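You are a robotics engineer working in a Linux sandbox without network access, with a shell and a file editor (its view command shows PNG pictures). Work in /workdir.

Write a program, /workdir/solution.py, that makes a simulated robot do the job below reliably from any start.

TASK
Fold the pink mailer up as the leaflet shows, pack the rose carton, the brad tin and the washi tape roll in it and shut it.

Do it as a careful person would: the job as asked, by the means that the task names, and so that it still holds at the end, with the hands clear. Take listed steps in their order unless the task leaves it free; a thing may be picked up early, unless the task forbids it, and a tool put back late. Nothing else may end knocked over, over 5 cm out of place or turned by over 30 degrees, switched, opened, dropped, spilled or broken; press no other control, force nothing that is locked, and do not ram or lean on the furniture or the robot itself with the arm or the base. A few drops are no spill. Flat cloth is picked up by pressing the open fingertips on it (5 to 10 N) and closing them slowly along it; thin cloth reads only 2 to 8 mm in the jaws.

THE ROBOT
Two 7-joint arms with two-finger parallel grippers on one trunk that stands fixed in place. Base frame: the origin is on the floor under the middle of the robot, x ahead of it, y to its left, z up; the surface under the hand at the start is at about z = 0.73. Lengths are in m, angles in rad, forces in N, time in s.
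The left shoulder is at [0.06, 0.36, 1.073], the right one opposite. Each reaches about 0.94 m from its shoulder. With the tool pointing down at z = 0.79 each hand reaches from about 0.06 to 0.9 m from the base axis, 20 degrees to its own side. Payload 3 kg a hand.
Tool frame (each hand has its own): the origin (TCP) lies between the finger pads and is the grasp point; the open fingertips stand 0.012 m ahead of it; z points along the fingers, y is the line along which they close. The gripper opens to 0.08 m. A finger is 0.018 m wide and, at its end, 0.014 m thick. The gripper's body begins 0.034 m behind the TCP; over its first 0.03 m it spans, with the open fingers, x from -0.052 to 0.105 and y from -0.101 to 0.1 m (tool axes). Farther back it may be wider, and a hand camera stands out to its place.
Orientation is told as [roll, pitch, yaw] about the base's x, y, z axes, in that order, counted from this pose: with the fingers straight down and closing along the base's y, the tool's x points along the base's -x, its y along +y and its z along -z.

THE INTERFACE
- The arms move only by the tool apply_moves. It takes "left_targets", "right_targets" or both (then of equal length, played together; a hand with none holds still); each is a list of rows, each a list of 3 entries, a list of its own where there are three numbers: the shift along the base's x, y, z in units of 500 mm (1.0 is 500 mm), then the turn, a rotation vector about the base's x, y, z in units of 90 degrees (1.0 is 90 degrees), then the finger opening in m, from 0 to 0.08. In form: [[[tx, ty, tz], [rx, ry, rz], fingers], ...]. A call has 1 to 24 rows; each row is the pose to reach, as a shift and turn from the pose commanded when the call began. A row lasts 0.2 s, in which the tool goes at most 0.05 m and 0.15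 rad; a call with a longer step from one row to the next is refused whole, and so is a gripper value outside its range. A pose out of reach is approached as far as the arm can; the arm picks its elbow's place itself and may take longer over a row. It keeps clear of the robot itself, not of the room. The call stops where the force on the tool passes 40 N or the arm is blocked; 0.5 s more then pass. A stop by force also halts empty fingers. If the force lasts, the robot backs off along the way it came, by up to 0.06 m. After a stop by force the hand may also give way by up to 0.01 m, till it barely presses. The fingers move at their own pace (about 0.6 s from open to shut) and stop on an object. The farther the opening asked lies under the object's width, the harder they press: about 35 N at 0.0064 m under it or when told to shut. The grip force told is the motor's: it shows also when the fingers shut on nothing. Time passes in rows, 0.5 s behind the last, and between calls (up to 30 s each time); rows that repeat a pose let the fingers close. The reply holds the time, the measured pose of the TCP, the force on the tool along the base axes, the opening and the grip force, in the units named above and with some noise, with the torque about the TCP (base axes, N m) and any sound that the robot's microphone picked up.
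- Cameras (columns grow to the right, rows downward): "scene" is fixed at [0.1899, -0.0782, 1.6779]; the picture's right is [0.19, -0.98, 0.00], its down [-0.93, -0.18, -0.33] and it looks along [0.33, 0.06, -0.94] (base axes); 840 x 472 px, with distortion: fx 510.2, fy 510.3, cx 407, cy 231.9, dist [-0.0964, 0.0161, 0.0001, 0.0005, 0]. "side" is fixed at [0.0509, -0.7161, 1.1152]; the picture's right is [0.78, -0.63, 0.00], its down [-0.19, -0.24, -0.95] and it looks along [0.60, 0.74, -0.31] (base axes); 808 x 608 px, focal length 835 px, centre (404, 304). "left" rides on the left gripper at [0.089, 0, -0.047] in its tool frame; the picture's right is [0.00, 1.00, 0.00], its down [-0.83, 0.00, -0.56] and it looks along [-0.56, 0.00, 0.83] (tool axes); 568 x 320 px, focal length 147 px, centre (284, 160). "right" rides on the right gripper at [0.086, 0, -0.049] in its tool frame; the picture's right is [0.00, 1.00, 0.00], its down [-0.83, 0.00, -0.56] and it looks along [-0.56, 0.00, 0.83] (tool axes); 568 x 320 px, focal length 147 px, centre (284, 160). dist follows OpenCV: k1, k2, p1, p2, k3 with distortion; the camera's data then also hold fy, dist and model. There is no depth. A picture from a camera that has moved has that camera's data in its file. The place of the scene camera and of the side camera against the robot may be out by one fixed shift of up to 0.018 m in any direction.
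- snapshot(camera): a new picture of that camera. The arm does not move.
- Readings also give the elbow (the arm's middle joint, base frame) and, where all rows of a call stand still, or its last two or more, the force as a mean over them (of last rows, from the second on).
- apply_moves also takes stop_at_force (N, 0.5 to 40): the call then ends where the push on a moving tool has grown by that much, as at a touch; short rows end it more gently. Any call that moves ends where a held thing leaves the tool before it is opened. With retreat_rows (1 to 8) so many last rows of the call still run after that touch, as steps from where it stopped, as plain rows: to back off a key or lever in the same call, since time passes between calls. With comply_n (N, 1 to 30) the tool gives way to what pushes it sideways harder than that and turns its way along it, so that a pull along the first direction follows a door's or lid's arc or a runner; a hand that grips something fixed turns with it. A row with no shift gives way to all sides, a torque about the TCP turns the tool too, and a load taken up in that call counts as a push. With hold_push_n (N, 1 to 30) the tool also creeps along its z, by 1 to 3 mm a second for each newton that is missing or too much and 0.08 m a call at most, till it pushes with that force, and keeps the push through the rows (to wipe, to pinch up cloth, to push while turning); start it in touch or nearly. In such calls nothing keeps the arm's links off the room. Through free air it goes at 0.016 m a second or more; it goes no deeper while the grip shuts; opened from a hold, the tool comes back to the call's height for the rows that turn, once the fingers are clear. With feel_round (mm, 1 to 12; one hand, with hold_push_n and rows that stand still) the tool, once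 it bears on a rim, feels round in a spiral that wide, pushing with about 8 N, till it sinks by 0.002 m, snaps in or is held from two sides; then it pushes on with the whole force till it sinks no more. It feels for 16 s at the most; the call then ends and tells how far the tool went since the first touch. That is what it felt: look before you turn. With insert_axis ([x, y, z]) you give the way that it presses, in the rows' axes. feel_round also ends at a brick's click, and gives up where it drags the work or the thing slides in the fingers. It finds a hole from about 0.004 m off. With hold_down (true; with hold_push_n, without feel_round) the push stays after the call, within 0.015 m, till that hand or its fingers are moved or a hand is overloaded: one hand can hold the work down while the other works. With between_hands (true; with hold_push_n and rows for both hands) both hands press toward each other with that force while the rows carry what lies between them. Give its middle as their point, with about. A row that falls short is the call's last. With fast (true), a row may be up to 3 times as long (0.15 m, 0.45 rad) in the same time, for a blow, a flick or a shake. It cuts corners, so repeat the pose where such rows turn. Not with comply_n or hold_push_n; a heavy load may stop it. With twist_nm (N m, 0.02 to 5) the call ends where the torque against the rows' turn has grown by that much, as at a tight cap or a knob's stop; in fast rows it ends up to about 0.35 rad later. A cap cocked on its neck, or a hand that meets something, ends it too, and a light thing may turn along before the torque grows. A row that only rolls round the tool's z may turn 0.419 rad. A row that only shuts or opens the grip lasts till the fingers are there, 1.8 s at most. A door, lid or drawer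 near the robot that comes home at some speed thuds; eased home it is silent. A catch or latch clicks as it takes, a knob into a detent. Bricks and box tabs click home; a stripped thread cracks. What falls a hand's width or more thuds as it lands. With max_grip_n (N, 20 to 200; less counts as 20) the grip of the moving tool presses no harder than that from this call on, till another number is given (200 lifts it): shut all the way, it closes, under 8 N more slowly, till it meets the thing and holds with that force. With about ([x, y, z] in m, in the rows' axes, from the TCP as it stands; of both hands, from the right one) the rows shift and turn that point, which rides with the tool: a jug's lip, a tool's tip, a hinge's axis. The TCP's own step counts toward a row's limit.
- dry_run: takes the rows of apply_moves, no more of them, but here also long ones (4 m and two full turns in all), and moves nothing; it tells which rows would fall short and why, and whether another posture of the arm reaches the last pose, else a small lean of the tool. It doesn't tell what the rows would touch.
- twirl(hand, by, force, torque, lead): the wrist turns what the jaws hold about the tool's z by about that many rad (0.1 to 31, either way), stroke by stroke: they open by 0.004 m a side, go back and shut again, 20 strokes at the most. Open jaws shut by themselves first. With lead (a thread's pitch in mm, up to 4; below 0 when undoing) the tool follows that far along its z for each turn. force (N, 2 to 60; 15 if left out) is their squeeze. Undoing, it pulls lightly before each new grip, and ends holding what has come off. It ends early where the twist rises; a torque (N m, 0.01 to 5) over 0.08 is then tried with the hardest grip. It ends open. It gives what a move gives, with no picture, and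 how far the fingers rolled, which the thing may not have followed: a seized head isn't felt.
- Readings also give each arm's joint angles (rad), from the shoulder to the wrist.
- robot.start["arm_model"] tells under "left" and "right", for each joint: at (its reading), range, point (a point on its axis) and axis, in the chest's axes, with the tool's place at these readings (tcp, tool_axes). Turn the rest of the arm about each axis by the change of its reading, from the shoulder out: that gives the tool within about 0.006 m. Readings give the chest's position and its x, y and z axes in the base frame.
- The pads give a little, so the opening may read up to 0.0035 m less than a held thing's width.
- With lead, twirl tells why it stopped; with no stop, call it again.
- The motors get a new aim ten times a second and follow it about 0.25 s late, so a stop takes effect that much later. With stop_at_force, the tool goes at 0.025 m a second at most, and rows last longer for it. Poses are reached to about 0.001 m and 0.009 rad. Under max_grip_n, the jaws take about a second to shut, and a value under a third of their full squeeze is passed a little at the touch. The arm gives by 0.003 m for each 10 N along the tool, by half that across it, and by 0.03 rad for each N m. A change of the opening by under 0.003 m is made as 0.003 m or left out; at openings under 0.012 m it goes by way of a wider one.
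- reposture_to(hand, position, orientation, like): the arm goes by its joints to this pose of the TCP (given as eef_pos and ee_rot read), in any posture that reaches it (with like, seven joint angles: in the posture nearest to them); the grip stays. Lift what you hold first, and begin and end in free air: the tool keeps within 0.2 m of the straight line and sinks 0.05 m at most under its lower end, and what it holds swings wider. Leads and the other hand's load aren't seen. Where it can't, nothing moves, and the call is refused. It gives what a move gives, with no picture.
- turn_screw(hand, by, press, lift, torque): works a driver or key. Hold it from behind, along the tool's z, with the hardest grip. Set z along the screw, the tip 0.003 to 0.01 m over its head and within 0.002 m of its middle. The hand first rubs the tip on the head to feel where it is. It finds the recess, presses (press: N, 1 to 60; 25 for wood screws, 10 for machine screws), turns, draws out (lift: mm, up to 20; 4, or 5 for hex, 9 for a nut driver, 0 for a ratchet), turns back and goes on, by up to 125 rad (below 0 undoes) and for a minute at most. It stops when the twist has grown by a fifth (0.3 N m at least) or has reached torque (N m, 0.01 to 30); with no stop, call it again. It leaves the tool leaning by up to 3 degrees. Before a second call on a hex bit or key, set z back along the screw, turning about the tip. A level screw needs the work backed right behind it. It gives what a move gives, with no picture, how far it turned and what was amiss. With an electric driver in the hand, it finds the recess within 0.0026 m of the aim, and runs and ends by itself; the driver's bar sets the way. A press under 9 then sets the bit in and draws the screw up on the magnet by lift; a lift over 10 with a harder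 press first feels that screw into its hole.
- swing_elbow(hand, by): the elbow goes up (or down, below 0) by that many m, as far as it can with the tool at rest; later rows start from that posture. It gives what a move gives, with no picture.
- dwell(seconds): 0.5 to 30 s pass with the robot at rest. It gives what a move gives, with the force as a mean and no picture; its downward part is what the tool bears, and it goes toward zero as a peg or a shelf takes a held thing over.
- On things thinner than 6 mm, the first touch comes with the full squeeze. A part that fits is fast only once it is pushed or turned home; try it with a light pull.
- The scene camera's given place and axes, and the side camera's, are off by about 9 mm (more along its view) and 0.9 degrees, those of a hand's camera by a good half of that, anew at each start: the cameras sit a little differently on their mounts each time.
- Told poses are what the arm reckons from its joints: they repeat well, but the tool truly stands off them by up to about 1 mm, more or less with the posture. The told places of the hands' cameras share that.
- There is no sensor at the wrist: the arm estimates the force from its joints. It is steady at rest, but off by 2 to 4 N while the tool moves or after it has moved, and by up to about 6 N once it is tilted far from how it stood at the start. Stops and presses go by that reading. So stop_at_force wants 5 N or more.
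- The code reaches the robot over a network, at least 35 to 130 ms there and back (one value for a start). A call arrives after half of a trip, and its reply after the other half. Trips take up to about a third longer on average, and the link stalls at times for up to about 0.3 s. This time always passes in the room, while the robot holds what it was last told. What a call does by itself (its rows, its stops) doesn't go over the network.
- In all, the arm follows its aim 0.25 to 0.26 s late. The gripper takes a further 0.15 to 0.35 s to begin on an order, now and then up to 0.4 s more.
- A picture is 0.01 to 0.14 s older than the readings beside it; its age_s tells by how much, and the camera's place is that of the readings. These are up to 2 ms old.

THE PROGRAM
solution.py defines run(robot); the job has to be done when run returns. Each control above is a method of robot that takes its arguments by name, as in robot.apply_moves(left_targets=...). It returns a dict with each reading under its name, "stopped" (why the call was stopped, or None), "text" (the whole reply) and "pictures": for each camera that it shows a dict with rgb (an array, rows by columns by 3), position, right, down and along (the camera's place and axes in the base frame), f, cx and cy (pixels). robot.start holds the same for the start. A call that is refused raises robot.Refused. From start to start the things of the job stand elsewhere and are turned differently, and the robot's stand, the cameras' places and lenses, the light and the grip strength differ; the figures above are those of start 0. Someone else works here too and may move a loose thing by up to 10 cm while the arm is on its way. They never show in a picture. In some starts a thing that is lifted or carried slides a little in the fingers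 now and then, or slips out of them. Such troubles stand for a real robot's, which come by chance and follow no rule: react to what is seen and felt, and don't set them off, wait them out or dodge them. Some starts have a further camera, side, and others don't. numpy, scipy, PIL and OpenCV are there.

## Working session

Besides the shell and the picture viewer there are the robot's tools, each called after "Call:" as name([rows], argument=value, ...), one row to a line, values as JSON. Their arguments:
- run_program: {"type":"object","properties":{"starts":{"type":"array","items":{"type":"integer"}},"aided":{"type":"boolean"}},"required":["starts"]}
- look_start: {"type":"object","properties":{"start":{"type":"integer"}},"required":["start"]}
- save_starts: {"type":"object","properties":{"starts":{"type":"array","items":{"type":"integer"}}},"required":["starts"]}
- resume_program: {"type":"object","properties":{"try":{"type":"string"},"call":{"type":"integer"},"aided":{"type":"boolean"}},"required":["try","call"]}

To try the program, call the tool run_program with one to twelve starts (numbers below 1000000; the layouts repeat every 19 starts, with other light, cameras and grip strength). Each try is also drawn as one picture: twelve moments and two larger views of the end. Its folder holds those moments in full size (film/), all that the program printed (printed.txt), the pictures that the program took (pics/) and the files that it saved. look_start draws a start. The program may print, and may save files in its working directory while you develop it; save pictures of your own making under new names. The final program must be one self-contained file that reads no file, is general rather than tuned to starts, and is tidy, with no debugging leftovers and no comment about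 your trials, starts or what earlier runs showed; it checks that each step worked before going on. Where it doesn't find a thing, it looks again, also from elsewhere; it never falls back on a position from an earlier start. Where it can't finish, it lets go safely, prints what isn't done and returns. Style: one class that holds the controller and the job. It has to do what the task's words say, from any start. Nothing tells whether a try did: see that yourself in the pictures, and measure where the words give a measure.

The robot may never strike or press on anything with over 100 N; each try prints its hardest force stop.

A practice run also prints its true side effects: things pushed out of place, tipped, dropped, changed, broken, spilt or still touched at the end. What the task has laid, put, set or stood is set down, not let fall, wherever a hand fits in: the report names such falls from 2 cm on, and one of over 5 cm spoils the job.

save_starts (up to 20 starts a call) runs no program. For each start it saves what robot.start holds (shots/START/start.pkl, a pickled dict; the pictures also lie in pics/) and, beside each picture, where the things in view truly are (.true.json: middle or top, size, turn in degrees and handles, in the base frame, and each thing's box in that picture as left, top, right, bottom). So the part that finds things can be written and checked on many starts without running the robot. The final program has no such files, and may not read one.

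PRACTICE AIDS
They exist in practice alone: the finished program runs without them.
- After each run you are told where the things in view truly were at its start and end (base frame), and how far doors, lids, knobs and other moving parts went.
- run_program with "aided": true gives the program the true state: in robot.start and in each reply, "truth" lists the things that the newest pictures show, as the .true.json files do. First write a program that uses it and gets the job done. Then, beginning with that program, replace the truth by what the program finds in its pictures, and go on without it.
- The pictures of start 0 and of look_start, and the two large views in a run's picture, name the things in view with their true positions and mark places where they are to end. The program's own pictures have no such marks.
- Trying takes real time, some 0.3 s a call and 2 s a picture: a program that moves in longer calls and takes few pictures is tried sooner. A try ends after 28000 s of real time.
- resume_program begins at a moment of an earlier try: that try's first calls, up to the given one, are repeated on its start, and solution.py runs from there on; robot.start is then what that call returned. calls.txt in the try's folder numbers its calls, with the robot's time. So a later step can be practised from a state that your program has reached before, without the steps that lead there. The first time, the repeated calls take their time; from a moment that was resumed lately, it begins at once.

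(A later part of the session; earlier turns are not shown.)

```bash
cd /workdir && cat src/4_things.py src/5_fold.py
```

```text
    # ------------------------------------------------------------------ finding the three things

    def spot_things(self, view, middle, size, floor, names=tuple(THINGS)):
        """The places and headings of those of the things that a picture shows standing at this height."""
        cell, half = 1.5, 25
        rgb, seen, grid = self.from_above(view, 'rgb', middle, (size, size), cell, floor + 20.5)
        colour = np.log(rgb + 8)
        warm, cool, light = colour[..., 0] - colour[..., 1], colour[..., 2] - colour[..., 1], colour.mean(2)
        slopes = [cv2.Sobel(cv2.GaussianBlur(colour, (0, 0), .7), -1, *order) / 8 for order in ((1, 0), (0, 1))]
        inside = cv2.erode(seen.astype(np.uint8), np.ones((5, 5)))
        x, y = np.meshgrid(*[cell * np.arange(-half, half + 1)] * 2)
        radius, bearing = np.hypot(x, y), np.degrees(np.arctan2(y, x))

        def edges(heading):
            strength = np.linalg.norm(slopes[0] * cos(heading) + slopes[1] * sin(heading), axis=2)
            return inside * strength / (strength + .08)

        def mean_under(image, shape):
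            return cv2.filter2D(image.astype(np.float32), -1, (shape / shape.sum()).astype(np.float32),
                                borderType=cv2.BORDER_CONSTANT)

        def line(distance):
            return np.exp(-.5 * distance ** 2)

        ring = np.mean([mean_under(edges(heading), line(radius - 22) * (np.abs(wrap(bearing - heading, 180)) < 11.25))
                        for heading in np.arange(0, 180, 22.5)], 0)
        purple = seen & (cool > .12) & (cool > .7 * warm) & (warm > -.05)
        plain = seen & (np.abs(warm) < .17) & (cool < .12) & (cool > -.3)
        bright = plain * np.clip((light - np.median(light[seen])) / .3 + .8, 0, 1)
        scores = {'washi tape roll': [(0, ring * mean_under(purple, line(radius - 19.5)))],
                  'brad tin': [(0, ring * mean_under(plain, radius < 19))], 'rose carton': []}
        for yaw in range(0, 180, 5):
            along, across = np.abs(x * cos(yaw) + y * sin(yaw)), np.abs(y * cos(yaw) - x * sin(yaw))
            outline = (mean_under(edges(yaw), line(along - 27) * (across < 19))
                       + mean_under(edges(yaw + 90), line(across - 20) * (along < 26))) / 2
            border = (along < 25) & (across < 18) & ((along > 21) | (across > 14))
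            scores['rose carton'].append((yaw, outline * mean_under(bright, border)))
        found, free = {}, np.ones(seen.shape)
        for name in ('washi tape roll', 'rose carton', 'brad tin'):
            yaw, score = max(scores[name], key=lambda pair: (pair[1] * free).max())
            score = score * free
            if score.max() > .25:
                place = grid[np.unravel_index(score.argmax(), score.shape)]
                distance = np.linalg.norm(grid - place, axis=2)
                peak = np.clip(score - .85 * score.max(), 0, None) * (distance < 4)
                found[name] = vec(*np.tensordot(peak, grid[..., :2], 2) / peak.sum(), yaw)
                free = free * (distance > 34)
        return {name: place for name, place in found.items() if name in names}

    # ------------------------------------------------------------------ moves that several steps share

    def stand_back(self, *hands):
        """Take free hands up and out to where their cameras see the whole mailer."""
        rise = {hand: [shifted(self.aim[hand], z=165 - self.aim[hand][0][2])] for hand in hands
                if self.aim[hand][0][2] < 160}
        if rise:
            self.move(rise)
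        for hand in hands:
            self.swing_to(hand, self.vantage(hand, self.box), 40)

    def pin_down(self, hand, pose, newtons, side=1):
        """Set the fingertips down at a pose and press."""
        unloaded = self.force(hand)[2]
        self.go(hand, settling(pose, newtons / 10), side, step=30)
        if not self.press_down(hand, unloaded + newtons, 10):
            raise RuntimeError('the fingertips found nothing to press on')

    def feel_table(self, poses):
        """Touch down at world poses beside the blank. Tells for each hand how much higher than reckoned it lands."""
        self.move({hand: settling(pose, 1.2) for hand, pose in poses.items()}, step=30)
        heights = {hand: self.measured(hand)[0][2] - pose[0][2] for hand, pose in poses.items()}
        if max(heights.values()) > 2.4:
            raise RuntimeError('a fingertip came down on something')
        return {hand: max(height, .2) for hand, height in heights.items()}

    def let_up(self, hand):
        self.pressing = None
        self.relax(hand)
        self.lift(hand, 12, step=4)

    def pinch(self, hand, pose, side=1):
        """Close the jaws on card in steps, and make sure that it is between them."""
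        self.go(hand, jaws(pose, *np.arange(pose[2] - 13, 5, -13), 0, 0, 0), side)
        if not 1.5 < self.measured(hand)[2] < 6:
            raise RuntimeError('the jaws did not close on the card')

    @staticmethod
    def front_grip(angle, opening=0):
        """The grip near the front wall's end that leaves the box's right side free."""
        return on_panel('front', {'front': angle}, (-55, -94.5, CARD / 2)), rx(90 - angle) @ ry(-28) @ DOWN, opening

    def move_holder(self, poses, **options):
        self.move({SIDES[-self.holder]: [self.world(pose, self.holder, self.grip_box) for pose in poses]}, **options)

    def lean_front(self, angle):
        self.move_holder([self.front_grip(a) for a in sweep(self.grip_angle, angle, 4)])
        self.folds['front'] = self.grip_angle = angle

    def hold_front(self, side):
        """Take the front wall with the hand that does not work on this side."""
        hand = SIDES[-side]
        if self.holder == side and self.measured(hand)[2] > 1.5:
            return
        if self.holder:
            self.stand_back(self.release_front())
        above = drawn_back(self.front_grip(self.folds['front'], 40), 70)
        self.swing_to(hand, self.world(shifted(above, z=20), side), 55)
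        self.look('front')
        grip = self.front_grip(self.folds['front'], 40)
        self.go(hand, [drawn_back(grip, 70), grip], side, step=25)
        self.pinch(hand, grip, side)
        self.holder, self.grip_box, self.grip_angle = side, self.box.copy(), self.folds['front']

    def release_front(self):
        """Let go of the front wall where it will rest, and tell which hand is free now."""
        if not any(self.latched(side) for side in SIDES):
            self.lean_front(80)
        grip = self.front_grip(self.grip_angle, 30)
        self.move_holder([grip] * 3 + [shifted(grip, y=-15, z=55), (vec(-130, -60, 190), DOWN, 30)], step=30)
        hand, self.holder = SIDES[-self.holder], None
        return hand

    def carry(self, spot, yaw=-90):
        """Slide the mailer by its front wall to a spot, the free hand keeping it in view."""
        start, held, worker = self.box.copy(), self.grip_box.copy(), SIDES[self.holder]
        way = vec(*(spot - start[:2]), wrap(yaw - start[2]))
        if np.abs(way).max() > 4:
            paths = {hand: [] for hand in HANDS}
            for share in sweep(0, 1, 1 / max(np.hypot(*way[:2]) / 25, abs(way[2]) / 5)):
                self.box = start + share * way
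                self.grip_box = self.box + rz(share * way[2]) @ (held - start)
                paths[SIDES[-self.holder]].append(self.world(self.front_grip(self.grip_angle), self.holder, self.grip_box))
                paths[worker].append(self.vantage(worker, self.box))
            self.move(paths)
        self.look()

    def present(self, side, angle, room):
        """Hold the mailer, its front wall at this angle, where a hand has so much room beside this side."""
        self.hold_front(side)
        self.lean_front(angle)
        other = 215 if self.folds[f'{SIDES[-side]} outer'] < 30 else 200
        left, right = (other, room) if side > 0 else (room, other)
        self.carry(self.free_spot((495, -60), 75, 165, left, right))

    # ------------------------------------------------------------------ folding

    def blank_spot(self):
        return vec(*self.free_spot((475, -60), 95, 230, 180, 375), self.box[2] + wrap(-150 - self.box[2]) - 30)

    def blank_in_place(self):
        return np.all(np.abs(self.box - self.blank_spot()) < (10, 8, 5))

    def turn_blank(self):
        """Set a fingertip of each hand in a corner of the blank and slide it round, till its lid lies to the right."""
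        def in_corner(side, gap, height, share=0):
            point = 134 + gap, ends[side] * (63 + gap), table[hands[side]] + height
            return self.world(touching(point, rz(180) @ DOWN, (0, 0, 12), 0), side, self.box + share * (goal - self.box))

        def drive(*stops, **options):
            self.move({hand: [in_corner(side, *stop) for stop in stops] for side, hand in hands.items()}, **options)

        goal = self.blank_spot()
        way = goal - self.box
        halfway = goal[2] - way[2] / 2
        hands = {side: SIDES[side if sin(halfway) < 0 else -side] for side in SIDES}
        ends = {side: -np.sign((way @ rz(halfway))[1] + side * 134 * np.radians(way[2])) for side in SIDES}
        table = dict.fromkeys(HANDS, 0)
        for side, hand in hands.items():
            self.swing_to(hand, in_corner(side, 30, 150), 40)
        self.look()
        table = self.feel_table({hand: in_corner(side, 6, 0) for side, hand in hands.items()})
        drive((6, 1.2), (4, 1.2), *[(1.5, 1.2, share) for share in [0] + sweep(0, 1, .05)], step=12, turn_step=5)
        drive((5, 5, 1), (12, 120, 1), step=30)
        self.box = goal
        self.look(stray=32)

    def raise_front(self):
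        """Lift the front wall's edge by friction, get a finger behind it and bend it well past upright."""
        def by_edge(out, up):
            return touching((45, -51.5 - out, up), rx(-1) @ rz(180) @ DOWN, (0, -29, 12), 30)

        def by_face(out, up, tilt=0):
            return touching((35, -51.5 - out, up), rx(tilt) @ rz(90) @ DOWN, (-9, 0, 12), 30)

        def pushing(angle):
            tilt = interp(angle, (25, 60, 90, 140), (0, 15, 22, 22))
            return by_face(*chain_end([52.5], [angle], tilt, interp(angle, (15, 65, 140), (9, 10, 7))), tilt)

        def hold():
            return touching((-15, 29, CARD), rx(-17) @ rz(-90) @ DOWN, (8, 0, 11.5), 80)

        self.swing_to('left', self.world(by_edge(90, 130)), 35)
        self.swing_to('right', self.world(shifted(hold(), y=30, z=120)))
        self.look('front')
        self.pin_down('right', hold(), 19)
        if self.folds['front'] < 12:
            self.go('left', [by_edge(70, 120)])
            low = self.feel_table({'left': self.world(by_edge(59, 0))})['left'] + .3
            self.go('left', [by_edge(59, low), by_edge(50, low)], step=2)
            arc = [by_edge(*chain_end([50], [angle], 0)) for angle in sweep(0, 52, 3)]
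            self.go('left', arc + [by_edge(48, 47), by_edge(70, 50)])
        self.go('left', [by_face(75, 50), by_face(62, 20)])
        self.go('left', [by_face(58, 5), pushing(15)], step=4)
        self.go('left', [pushing(angle) for angle in sweep(15, 153, 4) + [153] * 3 + sweep(153, 60, 8)] + [by_face(50, 130)])
        self.let_up('right')
        self.folds.update({'front': 77, 'left front ear': -10, 'right front ear': -10})
        self.stand_back(*HANDS)
        self.look('front')

    def raise_back(self):
        """Prop the lid up from its far end, then take it by a wing and bend the back wall well past upright."""
        def by_edge(out, up):
            return touching((20, 51.5 + out, up), DOWN, (0, -14, 12), 0)

        def by_face(out, up, tilt=0):
            return touching((20, 51.5 + out, up), rx(-tilt) @ rz(-90) @ DOWN, (-9, 0, 12), 20)

        def propping(angle):
            lid, tilt = interp(angle, (0, 10, 20, 40, 70), (6, 16, 25, 38, 54)), interp(angle, (0, 12), (0, 28))
            return by_face(*chain_end(LID_CHAIN, (angle, lid, lid / 4), tilt, interp(angle, (0, 20), (14, 16)),
                                      interp(angle, (0, 10, 25), (2, 1, 0))), tilt)

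        def by_wing(back, lid, opening=0):
            axes, shift = panel_frames({'back': back, 'lid': lid})['lid']
            return axes @ vec(-93, 170, CARD / 2) + shift, axes @ rz(35) @ rx(90) @ rz(180), opening

        def watch_lid():
            self.move({'right': [self.vantage('right', self.world((vec(0, 130, 0), DOWN, 0))[0], height=230)]})
            self.look('back', 'lid')

        hold = touching((25, -27, CARD), rx(17) @ rz(90) @ DOWN, (8, 0, 11.5), 80)
        self.swing_to('right', self.world(by_edge(205, 170)))
        self.swing_to('left', self.world(shifted(hold, y=-30, z=130)))
        self.look()
        self.pin_down('left', hold, 19)
        if on_panel('tuck', self.folds, (0, 250, 0))[2] < 9:
            low = self.feel_table({'right': self.world(by_edge(205, 0))})['right'] + .3
            self.go('right', [by_edge(205, low), by_edge(196.5, low)], step=2)
            self.go('right', [by_edge(*chain_end(LID_CHAIN, (a, 1.15 * a, .35 * a), 0, 0, interp(a, (10, 22), (2, 5))))
                              for a in sweep(0, 12, 1) + sweep(12, 22, 2) + sweep(22, 5, 3)])
            self.go('right', [by_edge(215, 35), by_edge(215, 150)], step=20)
            self.folds['lid'] = 8
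            watch_lid()
            if on_panel('tuck', self.folds, (0, 250, 0))[2] < 9:
                raise RuntimeError('the end of the lid did not come up')
        if self.folds['back'] < 20:
            self.go('right', [by_face(215, 150), by_face(207, 25)])
            self.go('right', [by_face(205, 6), by_face(204, 2.5), by_face(196.5, 2.5)], step=4)
            self.go('right', [propping(angle) for angle in sweep(0, 12, 1) + sweep(12, 65, 2)])
            self.go('right', [by_face(40, 182, 28), by_face(110, 190, 28)], step=30)
            self.folds.update(back=36, lid=32)
            watch_lid()
        back, lid = self.folds['back'], self.folds['lid']
        if back + lid < 35:
            raise RuntimeError('the lid did not stay up')
        self.swing_to('right', self.world(shifted(drawn_back(by_wing(back, lid + 8, 80), 90), z=20)))
        self.go('right', [drawn_back(by_wing(back, lid + 5, 80), 50), by_wing(back, lid + 3, 80)], step=20)
        self.pinch('right', by_wing(back, lid + 3, 80))
        self.go('right', [by_wing(a, interp(a, (back, max(back + 1, 70), 90, 145), (lid + 3, min(lid, 10), -5, -58)))
                          for a in sweep(back, 145, 4)])
        self.let_up('left')
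        self.go('left', [shifted(hold, y=-10, z=45), shifted(hold, y=-130, z=110)])
        self.go('right', [by_wing(a, -58) for a in sweep(145, 164, 3) + [164] * 3])
        self.go('right', [by_wing(a, interp(a, (82, 164), (-20, -58))) for a in sweep(164, 82, 5)])
        self.go('right', jaws(by_wing(82, -20), 50, 50, 50) + [drawn_back(by_wing(82, -20, 50), 90)])
        self.folds.update({'back': 79, 'lid': -22, 'left back ear': -14, 'right back ear': -14})
        self.lift('right', 50)
        self.stand_back(*HANDS)
        self.look('back', 'lid')

    def fold_ears(self, side):
        """Sweep this side's two ears in, well past square."""
        def bearing(axes, normal, half, reach):
            facing = np.clip(4 * normal @ axes, -1, 1)
            return 9 * facing[0], half + reach * facing[1], 12

        def at_back(angle, gap=0):
            wall = interp(angle, (-20, 20, 90, 160), (self.folds['back'], 87, 86, 84))
            frame, shift = panel_frames({'back': wall, 'right back ear': angle})['right back ear']
            spot = vec(interp(angle, (0, 60), (116, 114)), interp(angle, (45, 110), (77.5, 70)), -gap)
            opening = interp(angle, (15, 45, 90), (60, 36, 24))
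            axes = (ry(interp(angle, (45, 110), (0, 12))) @ rz(interp(angle, (15, 75, 135), (0, -75, -85)))
                    @ ry(interp(angle, (0, 30, 75, 110, 150), (30, 28, 12, 10, 16))) @ rz(180) @ DOWN)
            return touching(frame @ spot + shift, axes, bearing(axes, frame[:, 2], -opening / 2 - 7, 7), opening)

        def at_front(angle, gap=0):
            frame, shift = panel_frames({'front': 88, 'right front ear': angle})['right front ear']
            axes = ry(interp(angle, (90, 160), (15, 22))) @ rz(100) @ DOWN
            return touching(frame @ vec(113, -77.5, -gap) + shift, axes, bearing(axes, frame[:, 2], 0, 14), 0)

        hand = SIDES[side]
        self.present(side, 88, 290)
        behind = at_back(-20, 12)
        self.swing_to(hand, self.world(shifted(behind, x=50, z=100), side), 40)
        self.go(hand, [shifted(behind, x=50, z=21), behind, at_back(-20)], side, step=15)
        self.go(hand, [at_back(angle) for angle in sweep(-20, 170, 6) + [170] * 3 + sweep(170, 75, 10)], side)
        self.go(hand, [shifted(at_back(75, 6), z=70), shifted(at_front(-20, 6), z=70), at_front(-20, 6)], side, step=25)
        self.go(hand, [at_front(angle) for angle in sweep(-20, 171, 6) + [171] * 3 + sweep(171, 75, 10)], side)
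        self.folds.update({f'{hand} front ear': 86, f'{hand} back ear': 86, 'back': 76})
        self.stand_back(hand)
        self.look(f'{hand} front ear', f'{hand} back ear', 'back')

    def raise_side(self, side):
        """Tip the mailer a little, slip a slanting pad under this side and push its outer wall upright."""
        def ramp(x, z):
            return touching((x, -20, z), ry(42) @ rz(90) @ DOWN, (0, -40, 12), 80)

        def pushing(angle):
            out, up = chain_end(SIDE_CHAIN, (angle, interp(angle, (7, 35), (8, 22)), 0), 42, interp(angle, (20, 50), (10, 16)))
            return ramp(83.2 + out, up)

        hand = SIDES[side]
        self.present(side, 88, 285 if side < 0 else 345)
        self.swing_to(hand, self.world(ramp(215, 110), side), 35)
        grip, pivot = self.front_grip(88), vec(-83.2, 0, 0)
        self.move_holder([(pivot + ry(-7) @ (grip[0] - pivot), ry(-7) @ grip[1], 0)], turn_step=1.7)
        self.go(hand, [ramp(212, 40)], side, step=30)
        self.go(hand, [ramp(208, 18), ramp(185, 18)], side, step=8)
        self.move_holder([grip, shifted(grip, z=-4)], step=3, turn_step=1.7)
        self.go(hand, [pushing(angle) for angle in sweep(7, 91, 4) + [80, 65, 50, 40]], side)
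        self.go(hand, [shifted(pushing(40), x=50), shifted(pushing(40), x=105, z=10)], side)
        self.move_holder([grip])
        self.folds[f'{hand} outer'] = 44
        self.stand_back(hand)
        self.look(f'{hand} outer', f'{hand} top')

    def square_walls(self, side):
        """Press the fingertips on the corners of the far ears and draw both walls upright by them."""
        def corner(angle):
            return 51.5 + 51 * cos(angle) - 22 * sin(angle), CARD / 2 + 51 * sin(angle) + 22 * cos(angle)

        def drawing(share, down):
            front, back = (corner(interp(share, (0, .65), (min(self.folds[name], 84), 90))) for name in ('front', 'back'))
            point = -81, (back[0] - front[0]) / 2, (front[1] + back[1]) / 2 - down
            return touching(point, ry(-20) @ DOWN, (0, 0, 12), min(80, front[0] + back[0] - 7) - max(0, share - .65) * 50)

        hand = SIDES[-side]
        self.swing_to(hand, self.world(drawing(0, -80), side))
        self.look('front', 'back', stray=0)
        self.pin_down(hand, drawing(0, 0), 16, side)
        down = self.world(drawing(0, 0), side)[0][2] - self.aim[hand][0][2]
        self.go(hand, [drawing(share, down) for share in sweep(0, 1, .07)], side)
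        self.aim[hand] = self.aim[hand][:2] + self.measured(hand)[2:]
        self.move({hand: [self.aim[hand]] * 6}, hold_push_n=14, hold_down=True)
        self.pressing = hand

    def roll_side_in(self, side):
        """Roll this side's inner wall over the ears, between the two fingers, till its tab sits in the floor."""
        def straddling(x, z, tilt, opening, reach=0):
            return touching((x, -15, z), ry(tilt) @ rz(90) @ DOWN, (0, opening / 2 + reach, 12), opening)

        def lifting(angle, gap=0):
            bend, tilt = interp(angle, (25, 45, 80, 90), (10, 14, 50, 82)), interp(angle, (25, 60), (22, 36))
            out, up = chain_end(SIDE_CHAIN, (angle, .75 * bend, .25 * bend), tilt, 10)
            return straddling(83.2 + out + gap, up, tilt, interp(angle, (25, 60), (20, 52)), 14)

        def tucking(heading):
            clearing = np.degrees(np.arccos(np.clip(
                (54 * cos(270 - heading) + 1.5 * sin(270 - heading) - 51.6) / 6.8, -1, 1)))
            top = min(interp(heading, (180, 228), (66, 98)), clearing)
            out, up = chain_end((53, 6.8, 39), (90, top, heading - 90 - top))
            tilt = interp(heading, (180, 215, 248), (36, 18, 0))
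            return straddling(83.2 + out, up, tilt, (1.5 - out) / cos(tilt))

        hand, first = SIDES[side], not self.latched(-side)
        self.present(side, 88, 285 if side < 0 else 345)
        self.swing_to(hand, self.world(shifted(lifting(30, 20), z=60), side), 35)
        self.move_holder([shifted(self.front_grip(self.grip_angle), z=-4)], step=3)
        self.go(hand, [lifting(30, 20)] + [lifting(angle) for angle in [30] + sweep(30, 90, 4.5)], side)
        self.go(hand, [tucking(heading) for heading in (176, 178, 180, 180)], side, step=10)
        if first:
            self.folds.update({f'{hand} outer': 91, f'{hand} top': 68, f'{hand} inner': 20,
                               f'{hand} front ear': 95, f'{hand} back ear': 95})
            self.release_front()
            self.square_walls(side)
        unloaded, self.clicked = self.force(hand)[2], False
        self.go(hand, [tucking(heading) for heading in sweep(180, 248, 4) + sweep(248, 270, 2) + [270] * 2], side)
        self.press_down(hand, unloaded + 14, 16, step=2)
        if not self.clicked:
            self.press_down(hand, unloaded + 24, 6, step=1.5)
        self.move({hand: jaws(self.aim[hand], 13, 13)})
        self.lift(hand, 1)
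        self.press_down(hand, unloaded + 14, 10, step=1.5)
        self.lift(hand, 6, step=3)
        self.move({hand: jaws(self.aim[hand], 22, 30)})
        self.lift(hand, 60, step=20)
        if first:
            self.let_up(SIDES[-side])
            self.stand_back(SIDES[-side])
        else:
            self.move_holder([self.front_grip(self.grip_angle)])
        if not self.clicked:
            raise RuntimeError('the tab did not click home')
        self.locked.add(side)
        self.folds.update({name: 90 for name in self.folds if name.startswith(hand) and 'wing' not in name})
        self.folds.update({'front': 89, 'back': 88})
        self.stand_back(hand)
        self.look('lid')
```

```bash
cd /workdir && cat src/6_shut.py src/7_run.py && cat dev/b.py dev/hook.py
```

```text
    # ------------------------------------------------------------------ packing

    def in_box(self, place):
        return (rz(-self.box[2]) @ (vec(*place[:2], 0) - vec(*self.box[:2], 0)))[:2]

    def overlook(self, place, height):
        """Put the left hand's camera straight over a place, and take a picture."""
        axes = rx(-12) @ rz(-90) @ DOWN
        self.swing_to('left', touching((place[0], place[1] + 30, height), axes, (89, 0, -47), 80), 35)
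        return self.picture('left')

    def find_thing(self, name):
        """Look for a thing on the board, then all round the mailer."""
        places = [] if self.board is None else [self.board]
        places += [self.box[:2] + offset for offset in ((0, 280), (0, 120), (120, 280), (-80, 400))]
        for place in places:
            found = self.spot_things(self.overlook(place, 290), place, 480, 6)
            if name in found and np.abs(self.in_box(found[name])).max() > 75:
                return found[name]
        raise RuntimeError(f'the {name} was not found')

    def pack(self, name, over, goal, offset, tilt):
        """Lift a thing into the free part of the box, and slide it along the floor to its place."""
        axes = rx(tilt) @ rz(90) @ DOWN

        def holding(place, height, opening=0):
            return touching((place[0], place[1] + offset, height), axes, (0, 0, 12), opening)

        def frame(place):
            return vec(*place[:2], self.box[2] + (wrap(place[2] + 90 - self.box[2], 180) if 'carton' in name else 0))

        place = self.find_thing(name)
        self.swing_to('left', self.world(holding((0, 0), 110, 65), box=frame(place)), 25)
        place = self.spot_things(self.picture('left'), place, 150, 6).get(name)
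        if place is None:
            raise RuntimeError(f'the {name} is no longer where it was')
        grasp = self.world(holding((0, 0), 17.5, 65), box=frame(place))
        self.move({'left': [shifted(grasp, z=90), shifted(grasp, z=30)]})
        self.move({'left': [grasp]}, step=10)
        self.move({'left': jaws(grasp, 0, 0)}, max_grip_n=20)
        self.lift('left', 85, step=30)
        self.go('left', [holding(over, 100)], step=30)
        self.look()
        if self.measured('left')[2] < 30:
            raise RuntimeError(f'the {name} is not in the jaws')
        self.go('left', [holding(over, 100), holding(over, 30)], step=25)
        self.go('left', [holding(over, 17), holding(goal, 16.5), holding(goal, 15.2)], step=4)
        loose = holding(goal, 15.2, THINGS[name][1] + 4)
        self.go('left', [loose] * 3 + [shifted(loose, z=85)], step=20)
        if 'carton' in name:
            self.go('left', [holding((22, 26), 60), holding((22, 26), 15)], step=20)
            self.go('left', [holding((-4.5, 26), 15)], step=5)
            self.go('left', [holding((6, 26), 15), holding((6, 26), 100)], step=30)
        self.move({'left': [self.aim['left']]}, max_grip_n=200)
        self.check_contents()

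    def check_contents(self):
        view = self.overlook(self.box[:2] - (15, 0), 230)
        self.look()
        self.contents = {name: self.in_box(place) for name, place in self.spot_things(view, self.box, 200, CARD).items()
                         if np.all(np.abs(self.in_box(place)) < (60, 36))}

    def packed(self, name):
        return name in self.contents

    # ------------------------------------------------------------------ shutting

    @staticmethod
    def on_lid(angle, pose):
        """A pose given from the middle of the lid's crease, with y along the lid and z off its inner face."""
        axes, shift = panel_frames({'back': 90.5, 'lid': angle - .5})['lid']
        return axes @ (pose[0] + vec(0, 104.4, CARD / 2)) + shift, axes @ pose[1], pose[2]

    def fold_flaps(self):
        """Crease the tuck so that it stays springy, and squeeze both wings flat so that they stay square."""
        slanted, straight = rz(-66) @ rx(90), rx(90)

        def by_wing(angle, opening=0):
            return vec(72, 0, 0) + ry(-angle) @ vec(31, 62, 0), ry(-angle) @ slanted, opening

        def by_tuck(angle, opening=0):
            return vec(20, 99.6, 0) + rx(angle) @ vec(0, 38, 0), rx(angle) @ straight, opening

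        def over_wing(x, z, opening):
            return touching((x, 62, z), slanted, (-8.7, opening / 2, 11.7), opening)

        def at_edge(angle, gap=0):
            return over_wing(73.5 + 42 * cos(angle) + gap, 42 * sin(angle) - interp(angle, (47, 90), (5, 10)), 46)

        def go(side, lid, poses, **options):
            self.go(SIDES[side], [self.on_lid(lid, pose) for pose in poses], side, **options)

        def both(left, right, **options):
            self.move({'left': [self.world(self.on_lid(*pair), -1) for pair in left],
                       'right': [self.world(self.on_lid(*pair)) for pair in right]}, **options)

        def flatten_wing(side):
            go(side, -35, [by_wing(a) for a in sweep(0, 75, 9) + [62, 49, 36]] + jaws(by_wing(36), 15, 25, 25)
               + [drawn_back(by_wing(36, 25), 36), at_edge(35, 22)], step=20)
            go(side, -35, [at_edge(35, 3)] + [at_edge(a) for a in [35] + sweep(35, 94, 7)], step=8)
            go(side, -35, [over_wing(*place) for place in ((62, 30, 40), (54, 26, 32), (46, 20, 24), (42, 14, 17), (42, 8, 10))]
               + jaws(over_wing(42, 6.5, 8), 0, 0, 0), step=5)

        lid = self.folds['lid']
        self.swing_to('left', self.world(self.on_lid(lid, drawn_back(by_wing(0, 50), 70)), -1))
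        go(-1, lid, [by_wing(0, 50)], step=20)
        self.pinch('left', self.on_lid(lid, by_wing(0, 50)), -1)
        go(-1, -15, [by_wing(0)])
        self.swing_to('right', self.world(self.on_lid(-15, drawn_back(by_tuck(0, 40), 60))))
        go(1, -15, [by_tuck(0, 40)], step=20)
        self.pinch('right', self.on_lid(-15, by_tuck(0, 40)))
        bends = [(interp(a, (0, 84), (-15, -40)), a) for a in sweep(0, 84, 8) + [70, 56, 42]]
        both([(lid, by_wing(0)) for lid, _ in bends], [(lid, by_tuck(a)) for lid, a in bends])
        clear = drawn_back(by_tuck(42, 25), 40)
        go(1, bends[-1][0], jaws(by_tuck(42), 15, 25, 25) + [clear, shifted(clear, x=100)], step=25)
        go(-1, -35, [by_wing(0)])
        self.swing_to('right', self.world(self.on_lid(-35, drawn_back(by_wing(0, 40), 70))))
        go(1, -35, [by_wing(0, 40)], step=20)
        self.pinch('right', self.on_lid(-35, by_wing(0, 40)))
        flatten_wing(1)
        flatten_wing(-1)
        away = [(-35, over_wing(42, opening - 3, opening)) for opening in (20, 30, 42, 56)]
        away += [(-35, over_wing(100, 53, 56)), (-35, over_wing(160, 53, 56))]
        both(away, away, step=14)
        self.folds.update({'lid': -32, 'tuck': 38, 'left wing': 97, 'right wing': 97})
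        self.stand_back(*HANDS)
        self.look('lid', 'tuck', 'left wing', 'right wing')

    def shut_lid(self):
        """With the box pinned, swing the lid over, pinch the tuck in behind the front wall and press the lid home."""
        def pin(height, x=79):
            return touching((x, -25, height), ry(78) @ DOWN, (-8.7, 0, 11.7), 22)

        def shoving(lid, along=0, gap=0, x=-25):
            axes = rx(90 + interp(lid, (-32, 0, 46), (-8, -38, -86)))
            return self.on_lid(lid, touching((x, along + interp(lid, (-32, 0), (94, 84)), -1.5 - gap), axes, (0, 14, 12), 0))

        def astride(lid, opening, slant, along=68):
            return self.on_lid(lid, touching((-25, along, -1.5), rx(90 + slant), (0, -opening / 2, 12), opening))

        def wedging(lid, tuck):
            span = vec(31.6 + 29 * cos(tuck) + 1.5 * sin(tuck), 29 * sin(tuck) - 1.5 * cos(tuck) + 1.5)
            return astride(lid, np.hypot(*span), -np.degrees(np.arctan2(*span)))

        lid = self.folds['lid']
        self.swing_to('right', self.world(shoving(lid, 8, 10, 170)))
        self.swing_to('left', self.world(pin(110, 140), -1), 40)
        self.look()
        self.pin_down('left', pin(56), 12, -1)
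        self.go('right', [shoving(lid, 8, 10), shoving(lid, 0, 8)], step=30)
        self.go('right', [shoving(angle) for angle in [lid] + sweep(lid, 46, 5.3)])
        self.go('right', [astride(46, 0, -92, 70), astride(46, 30, -94, 69), astride(46, 58, -92), astride(46, 60, -82),
                          wedging(46, 36)])
        self.go('right', [wedging(interp(tuck, (38, 108), (46, 54)), tuck) for tuck in [38] + sweep(38, 108, 5)])
        self.go('right', [wedging(angle, 108) for angle in sweep(54, 70, 2.4)])
        self.go('right', [astride(71, 44, -44), astride(72, 50, -56), astride(74, 50, -72), astride(75, 50, -84)])
        self.go('left', [pin(58)], -1, step=4)
        self.go('left', [pin(62, 110)], -1, step=10)
        self.go('right', [astride(76, 48, -96), astride(78, 30, -98), astride(80, 12, -96), astride(84, 12, -93),
                          shifted(astride(90, 12, -90), z=4)])
        self.press_down('right', self.force('right')[2] + 15, 20, step=2)
        self.let_up('right')
        self.go('left', [pin(130, 160)], -1)
        self.folds.update({'lid': 90, 'tuck': 89})
        self.stand_back(*HANDS)
        self.look('lid')

    # ------------------------------------------------------------------ the job

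    def let_go(self):
        """Take the load off both hands, open them and draw them away from the mailer."""
        self.holder = self.pressing = None
        self.relax(*HANDS)
        for hand in HANDS:
            pose = drawn_back(self.aim[hand], 3)[:2] + (min(self.measured(hand)[2] + 14, 80),)
            self.move({hand: [pose] * 3 + [drawn_back(pose, 45)]}, step=12, max_grip_n=200)

    def recover(self):
        self.let_go()
        self.stand_back(*HANDS)
        self.look(*(name for name in self.folds if abs(self.folds[name]) > 3), 'front', 'back', 'lid', stray=32)

    def ensure(self, what, done, step, *arguments):
        """Repeat a step, three times at the most, till the cameras show that it is done."""
        for _ in range(3):
            if done():
                return
            try:
                step(*arguments)
            except RuntimeError as trouble:
                print(f'{what}: {trouble}')
                self.recover()
        if not done():
            raise RuntimeError(f'could not {what}')

    def bent(self, least, *names):
        return lambda: all(self.folds[name] > least for name in names)

    def fold_box(self):
        self.ensure('turn the blank', self.blank_in_place, self.turn_blank)
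        self.ensure('raise the front wall', self.bent(60, 'front'), self.raise_front)
        self.ensure('raise the back wall', self.bent(60, 'back'), self.raise_back)
        for side in (1, -1):
            ears = f'{SIDES[side]} front ear', f'{SIDES[side]} back ear'
            self.ensure(f'fold the {SIDES[side]} ears in', self.bent(55, *ears), self.fold_ears, side)
        for side in (-1, 1):
            self.ensure(f'raise the {SIDES[side]} wall', self.bent(30, f'{SIDES[side]} outer'), self.raise_side, side)
        for side in (1, -1):
            self.ensure(f'roll the {SIDES[side]} wall in', lambda: self.latched(side), self.roll_side_in, side)

    def fill_box(self):
        self.hold_front(-1)
        self.carry(self.free_spot((480, -60), 70, 200, 200, 260))
        self.stand_back(self.release_front())
        for name, *way in (('rose carton', (-21, 14), (-23, 20), -8, 8), ('brad tin', (22, 16), (23, 26), -3, 8),
                           ('washi tape roll', (4, -23), (5, -14), -5, 0)):
            self.ensure(f'pack the {name}', lambda: self.packed(name), self.pack, name, *way)

    def shut_box(self):
        self.ensure('fold the flaps', self.bent(80, 'left wing', 'right wing'), self.fold_flaps)
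        self.ensure('shut the lid', self.bent(85, 'lid'), self.shut_lid)

    def run(self):
        try:
            self.find_blank()
            self.fold_box()
            self.fill_box()
            self.shut_box()
        except RuntimeError as trouble:
            print(f'Not done: {trouble}')
            self.let_go()
        else:
            print('The mailer is folded, packed and shut.')


def run(robot):
    MailerPacker(robot).run()
"""python3 dev/b.py [final | aided override norecover until=... state=PATH]"""
import sys, glob, base64
src=''.join(open(f).read()+('\n' if i<6 else '') for i,f in enumerate(sorted(glob.glob('/workdir/src/[1-7]*.py'))))
src=src.replace('\n\n\n\nclass','\n\n\nclass').replace('\n\n\n    # ---','\n\n    # ---')
if sys.argv[1:]!=['final']:
    D={}
    for a in sys.argv[1:]:
        k,_,v=a.partition('='); D[k]=v or True
    if 'state' in D:
        f=glob.glob(D['state'])[0]; print('resume at',f); D['state']=base64.b64encode(open(f,'rb').read()).decode()
    src+='\n\nDEV = %r\n'%D+open('/workdir/dev/hook.py').read()
open('/workdir/solution.py','w').write(src)
compile(src,'solution.py','exec')


# ====================================================================== DEV HOOK (not in the final program)
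import pickle, time, base64, traceback
np.set_printoptions(precision=1, suppress=True, linewidth=220)
TN = {'front': 'front wall', 'back': 'back wall', 'lid': 'lid', 'tuck': 'tuck flap'}
for _h in HANDS:
    TN.update({f'{_h} front ear': f'{_h} front ear', f'{_h} back ear': f'{_h} back ear', f'{_h} wing': f'{_h} lid wing',
               f'{_h} outer': f'{_h} outer wall', f'{_h} top': f'{_h} wall top', f'{_h} inner': f'{_h} inner wall'})
def short(n): return ''.join(w[0].upper() for w in n.split()[:-1]) + n.split()[-1][:3]
def pack_shot(shot):
    d = dict(shot); d['rgb'] = cv2.imencode('.png', shot['rgb'])[1].tobytes(); return d
class Proxy:
    def __init__(s, r): s.r, s.n, s.start, s.Refused, s.T, s.t, s.peak = r, 0, r.start, r.Refused, {}, 0, 0
    def __getattr__(s, name):
        def call(**k):
            s.n += 1
            rep = getattr(s.r, name)(**k)
            if name == 'snapshot':
                s.shot = rep['pictures'][k['camera']]; t = rep.get('truth') or []
                if isinstance(t, dict): t = [x for v in t.values() for x in (v.get('things', []) if isinstance(v, dict) else v if isinstance(v, list) else [])]
                s.T.update({x['name']: x for x in t})
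            else:
                s.t = rep.get('clock', s.t)
                where = ' '.join('%s:%d' % (f.name, f.lineno) for f in traceback.extract_stack()[-6:-1] if f.name not in ('move', 'go', 'ensure', 'run', 'call', 'lift'))
                if rep['stopped']: print('   #%d STOP %s [%s]' % (s.n, rep['stopped'][:150], where))
                if 'heard' in rep['text']: print('   #%d %s' % (s.n, rep['text'][rep['text'].index('heard'):][:50].split('\n')[0]))
                f = [np.linalg.norm(rep[h + '_ft_force']) for h in HANDS]
                if DEV.get('heights') and min(rep[h + '_eef_pos'][2] for h in HANDS) < .747: print('   #%d z' % s.n, [round(rep[h + '_eef_pos'][2] * 1000 - 742, 1) for h in HANDS], [np.round(rep[h + '_ft_force']).tolist() for h in HANDS])
                if DEV.get('trace') and any(t in where for t in DEV['trace'].split(',')): print('   #%d' % s.n, where.split()[-1], ' '.join('%s z%.1f o%.1f g%.0f %s' % (h[0], rep[h + '_eef_pos'][2] * 1000 - 730, rep[h + '_opening'] * 1000, rep[h + '_grasp_force'], np.round(rep[h + '_ft_force']).astype(int)) for h in HANDS))
< truncated lines 281-334 >
...}).items() if np.abs(v[:2] - middle[:2]).max() < size / 2 - 20 and abs(v[3] - floor - 10) < 2}
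        print('  #%d spot %d' % (s.robot.n, size), {n.split()[-1]: (v - t['things'][n][:3]).round(1).tolist() if t and n in t['things'] else v.round().tolist() for n, v in f.items()}, 'missing', [n for n in near if n not in f])
        if DEV.get('override') and t and (set(near) - set(f) or any(n in t['things'] and np.abs(f[n][:2] - t['things'][n][:2]).max() > 4 for n in f)):
            print('     OVERRIDE'); f = {n: v[:3] for n, v in near.items()}
        return f
    def ensure(s, what, done, step, *a):
        if s.skip and what != s.skip: return
        s.skip = None
        st = {k: v for k, v in s.__dict__.items() if k not in ('robot', 'pattern', 'rim', 'shots', 'skip')}
        st['reading'] = {k: v for k, v in st['reading'].items() if k not in ('pictures', 'truth')}
        pickle.dump(dict(st, call=s.robot.n, what=what), open('state_%04d_%s.pkl' % (s.robot.n, what.replace(' ', '_')), 'wb'))
        if DEV.get('until') == what: raise SystemExit
        print('== #%d t=%.0f %s' % (s.robot.n, s.robot.t, what)); super().ensure(what, done, step, *a)
    def recover(s):
        s.peek('trouble')
        if DEV.get('norecover'): raise SystemExit
        super().recover()
def run(robot):
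    try: Dev(robot).run()
    except SystemExit: print('dev end')
```

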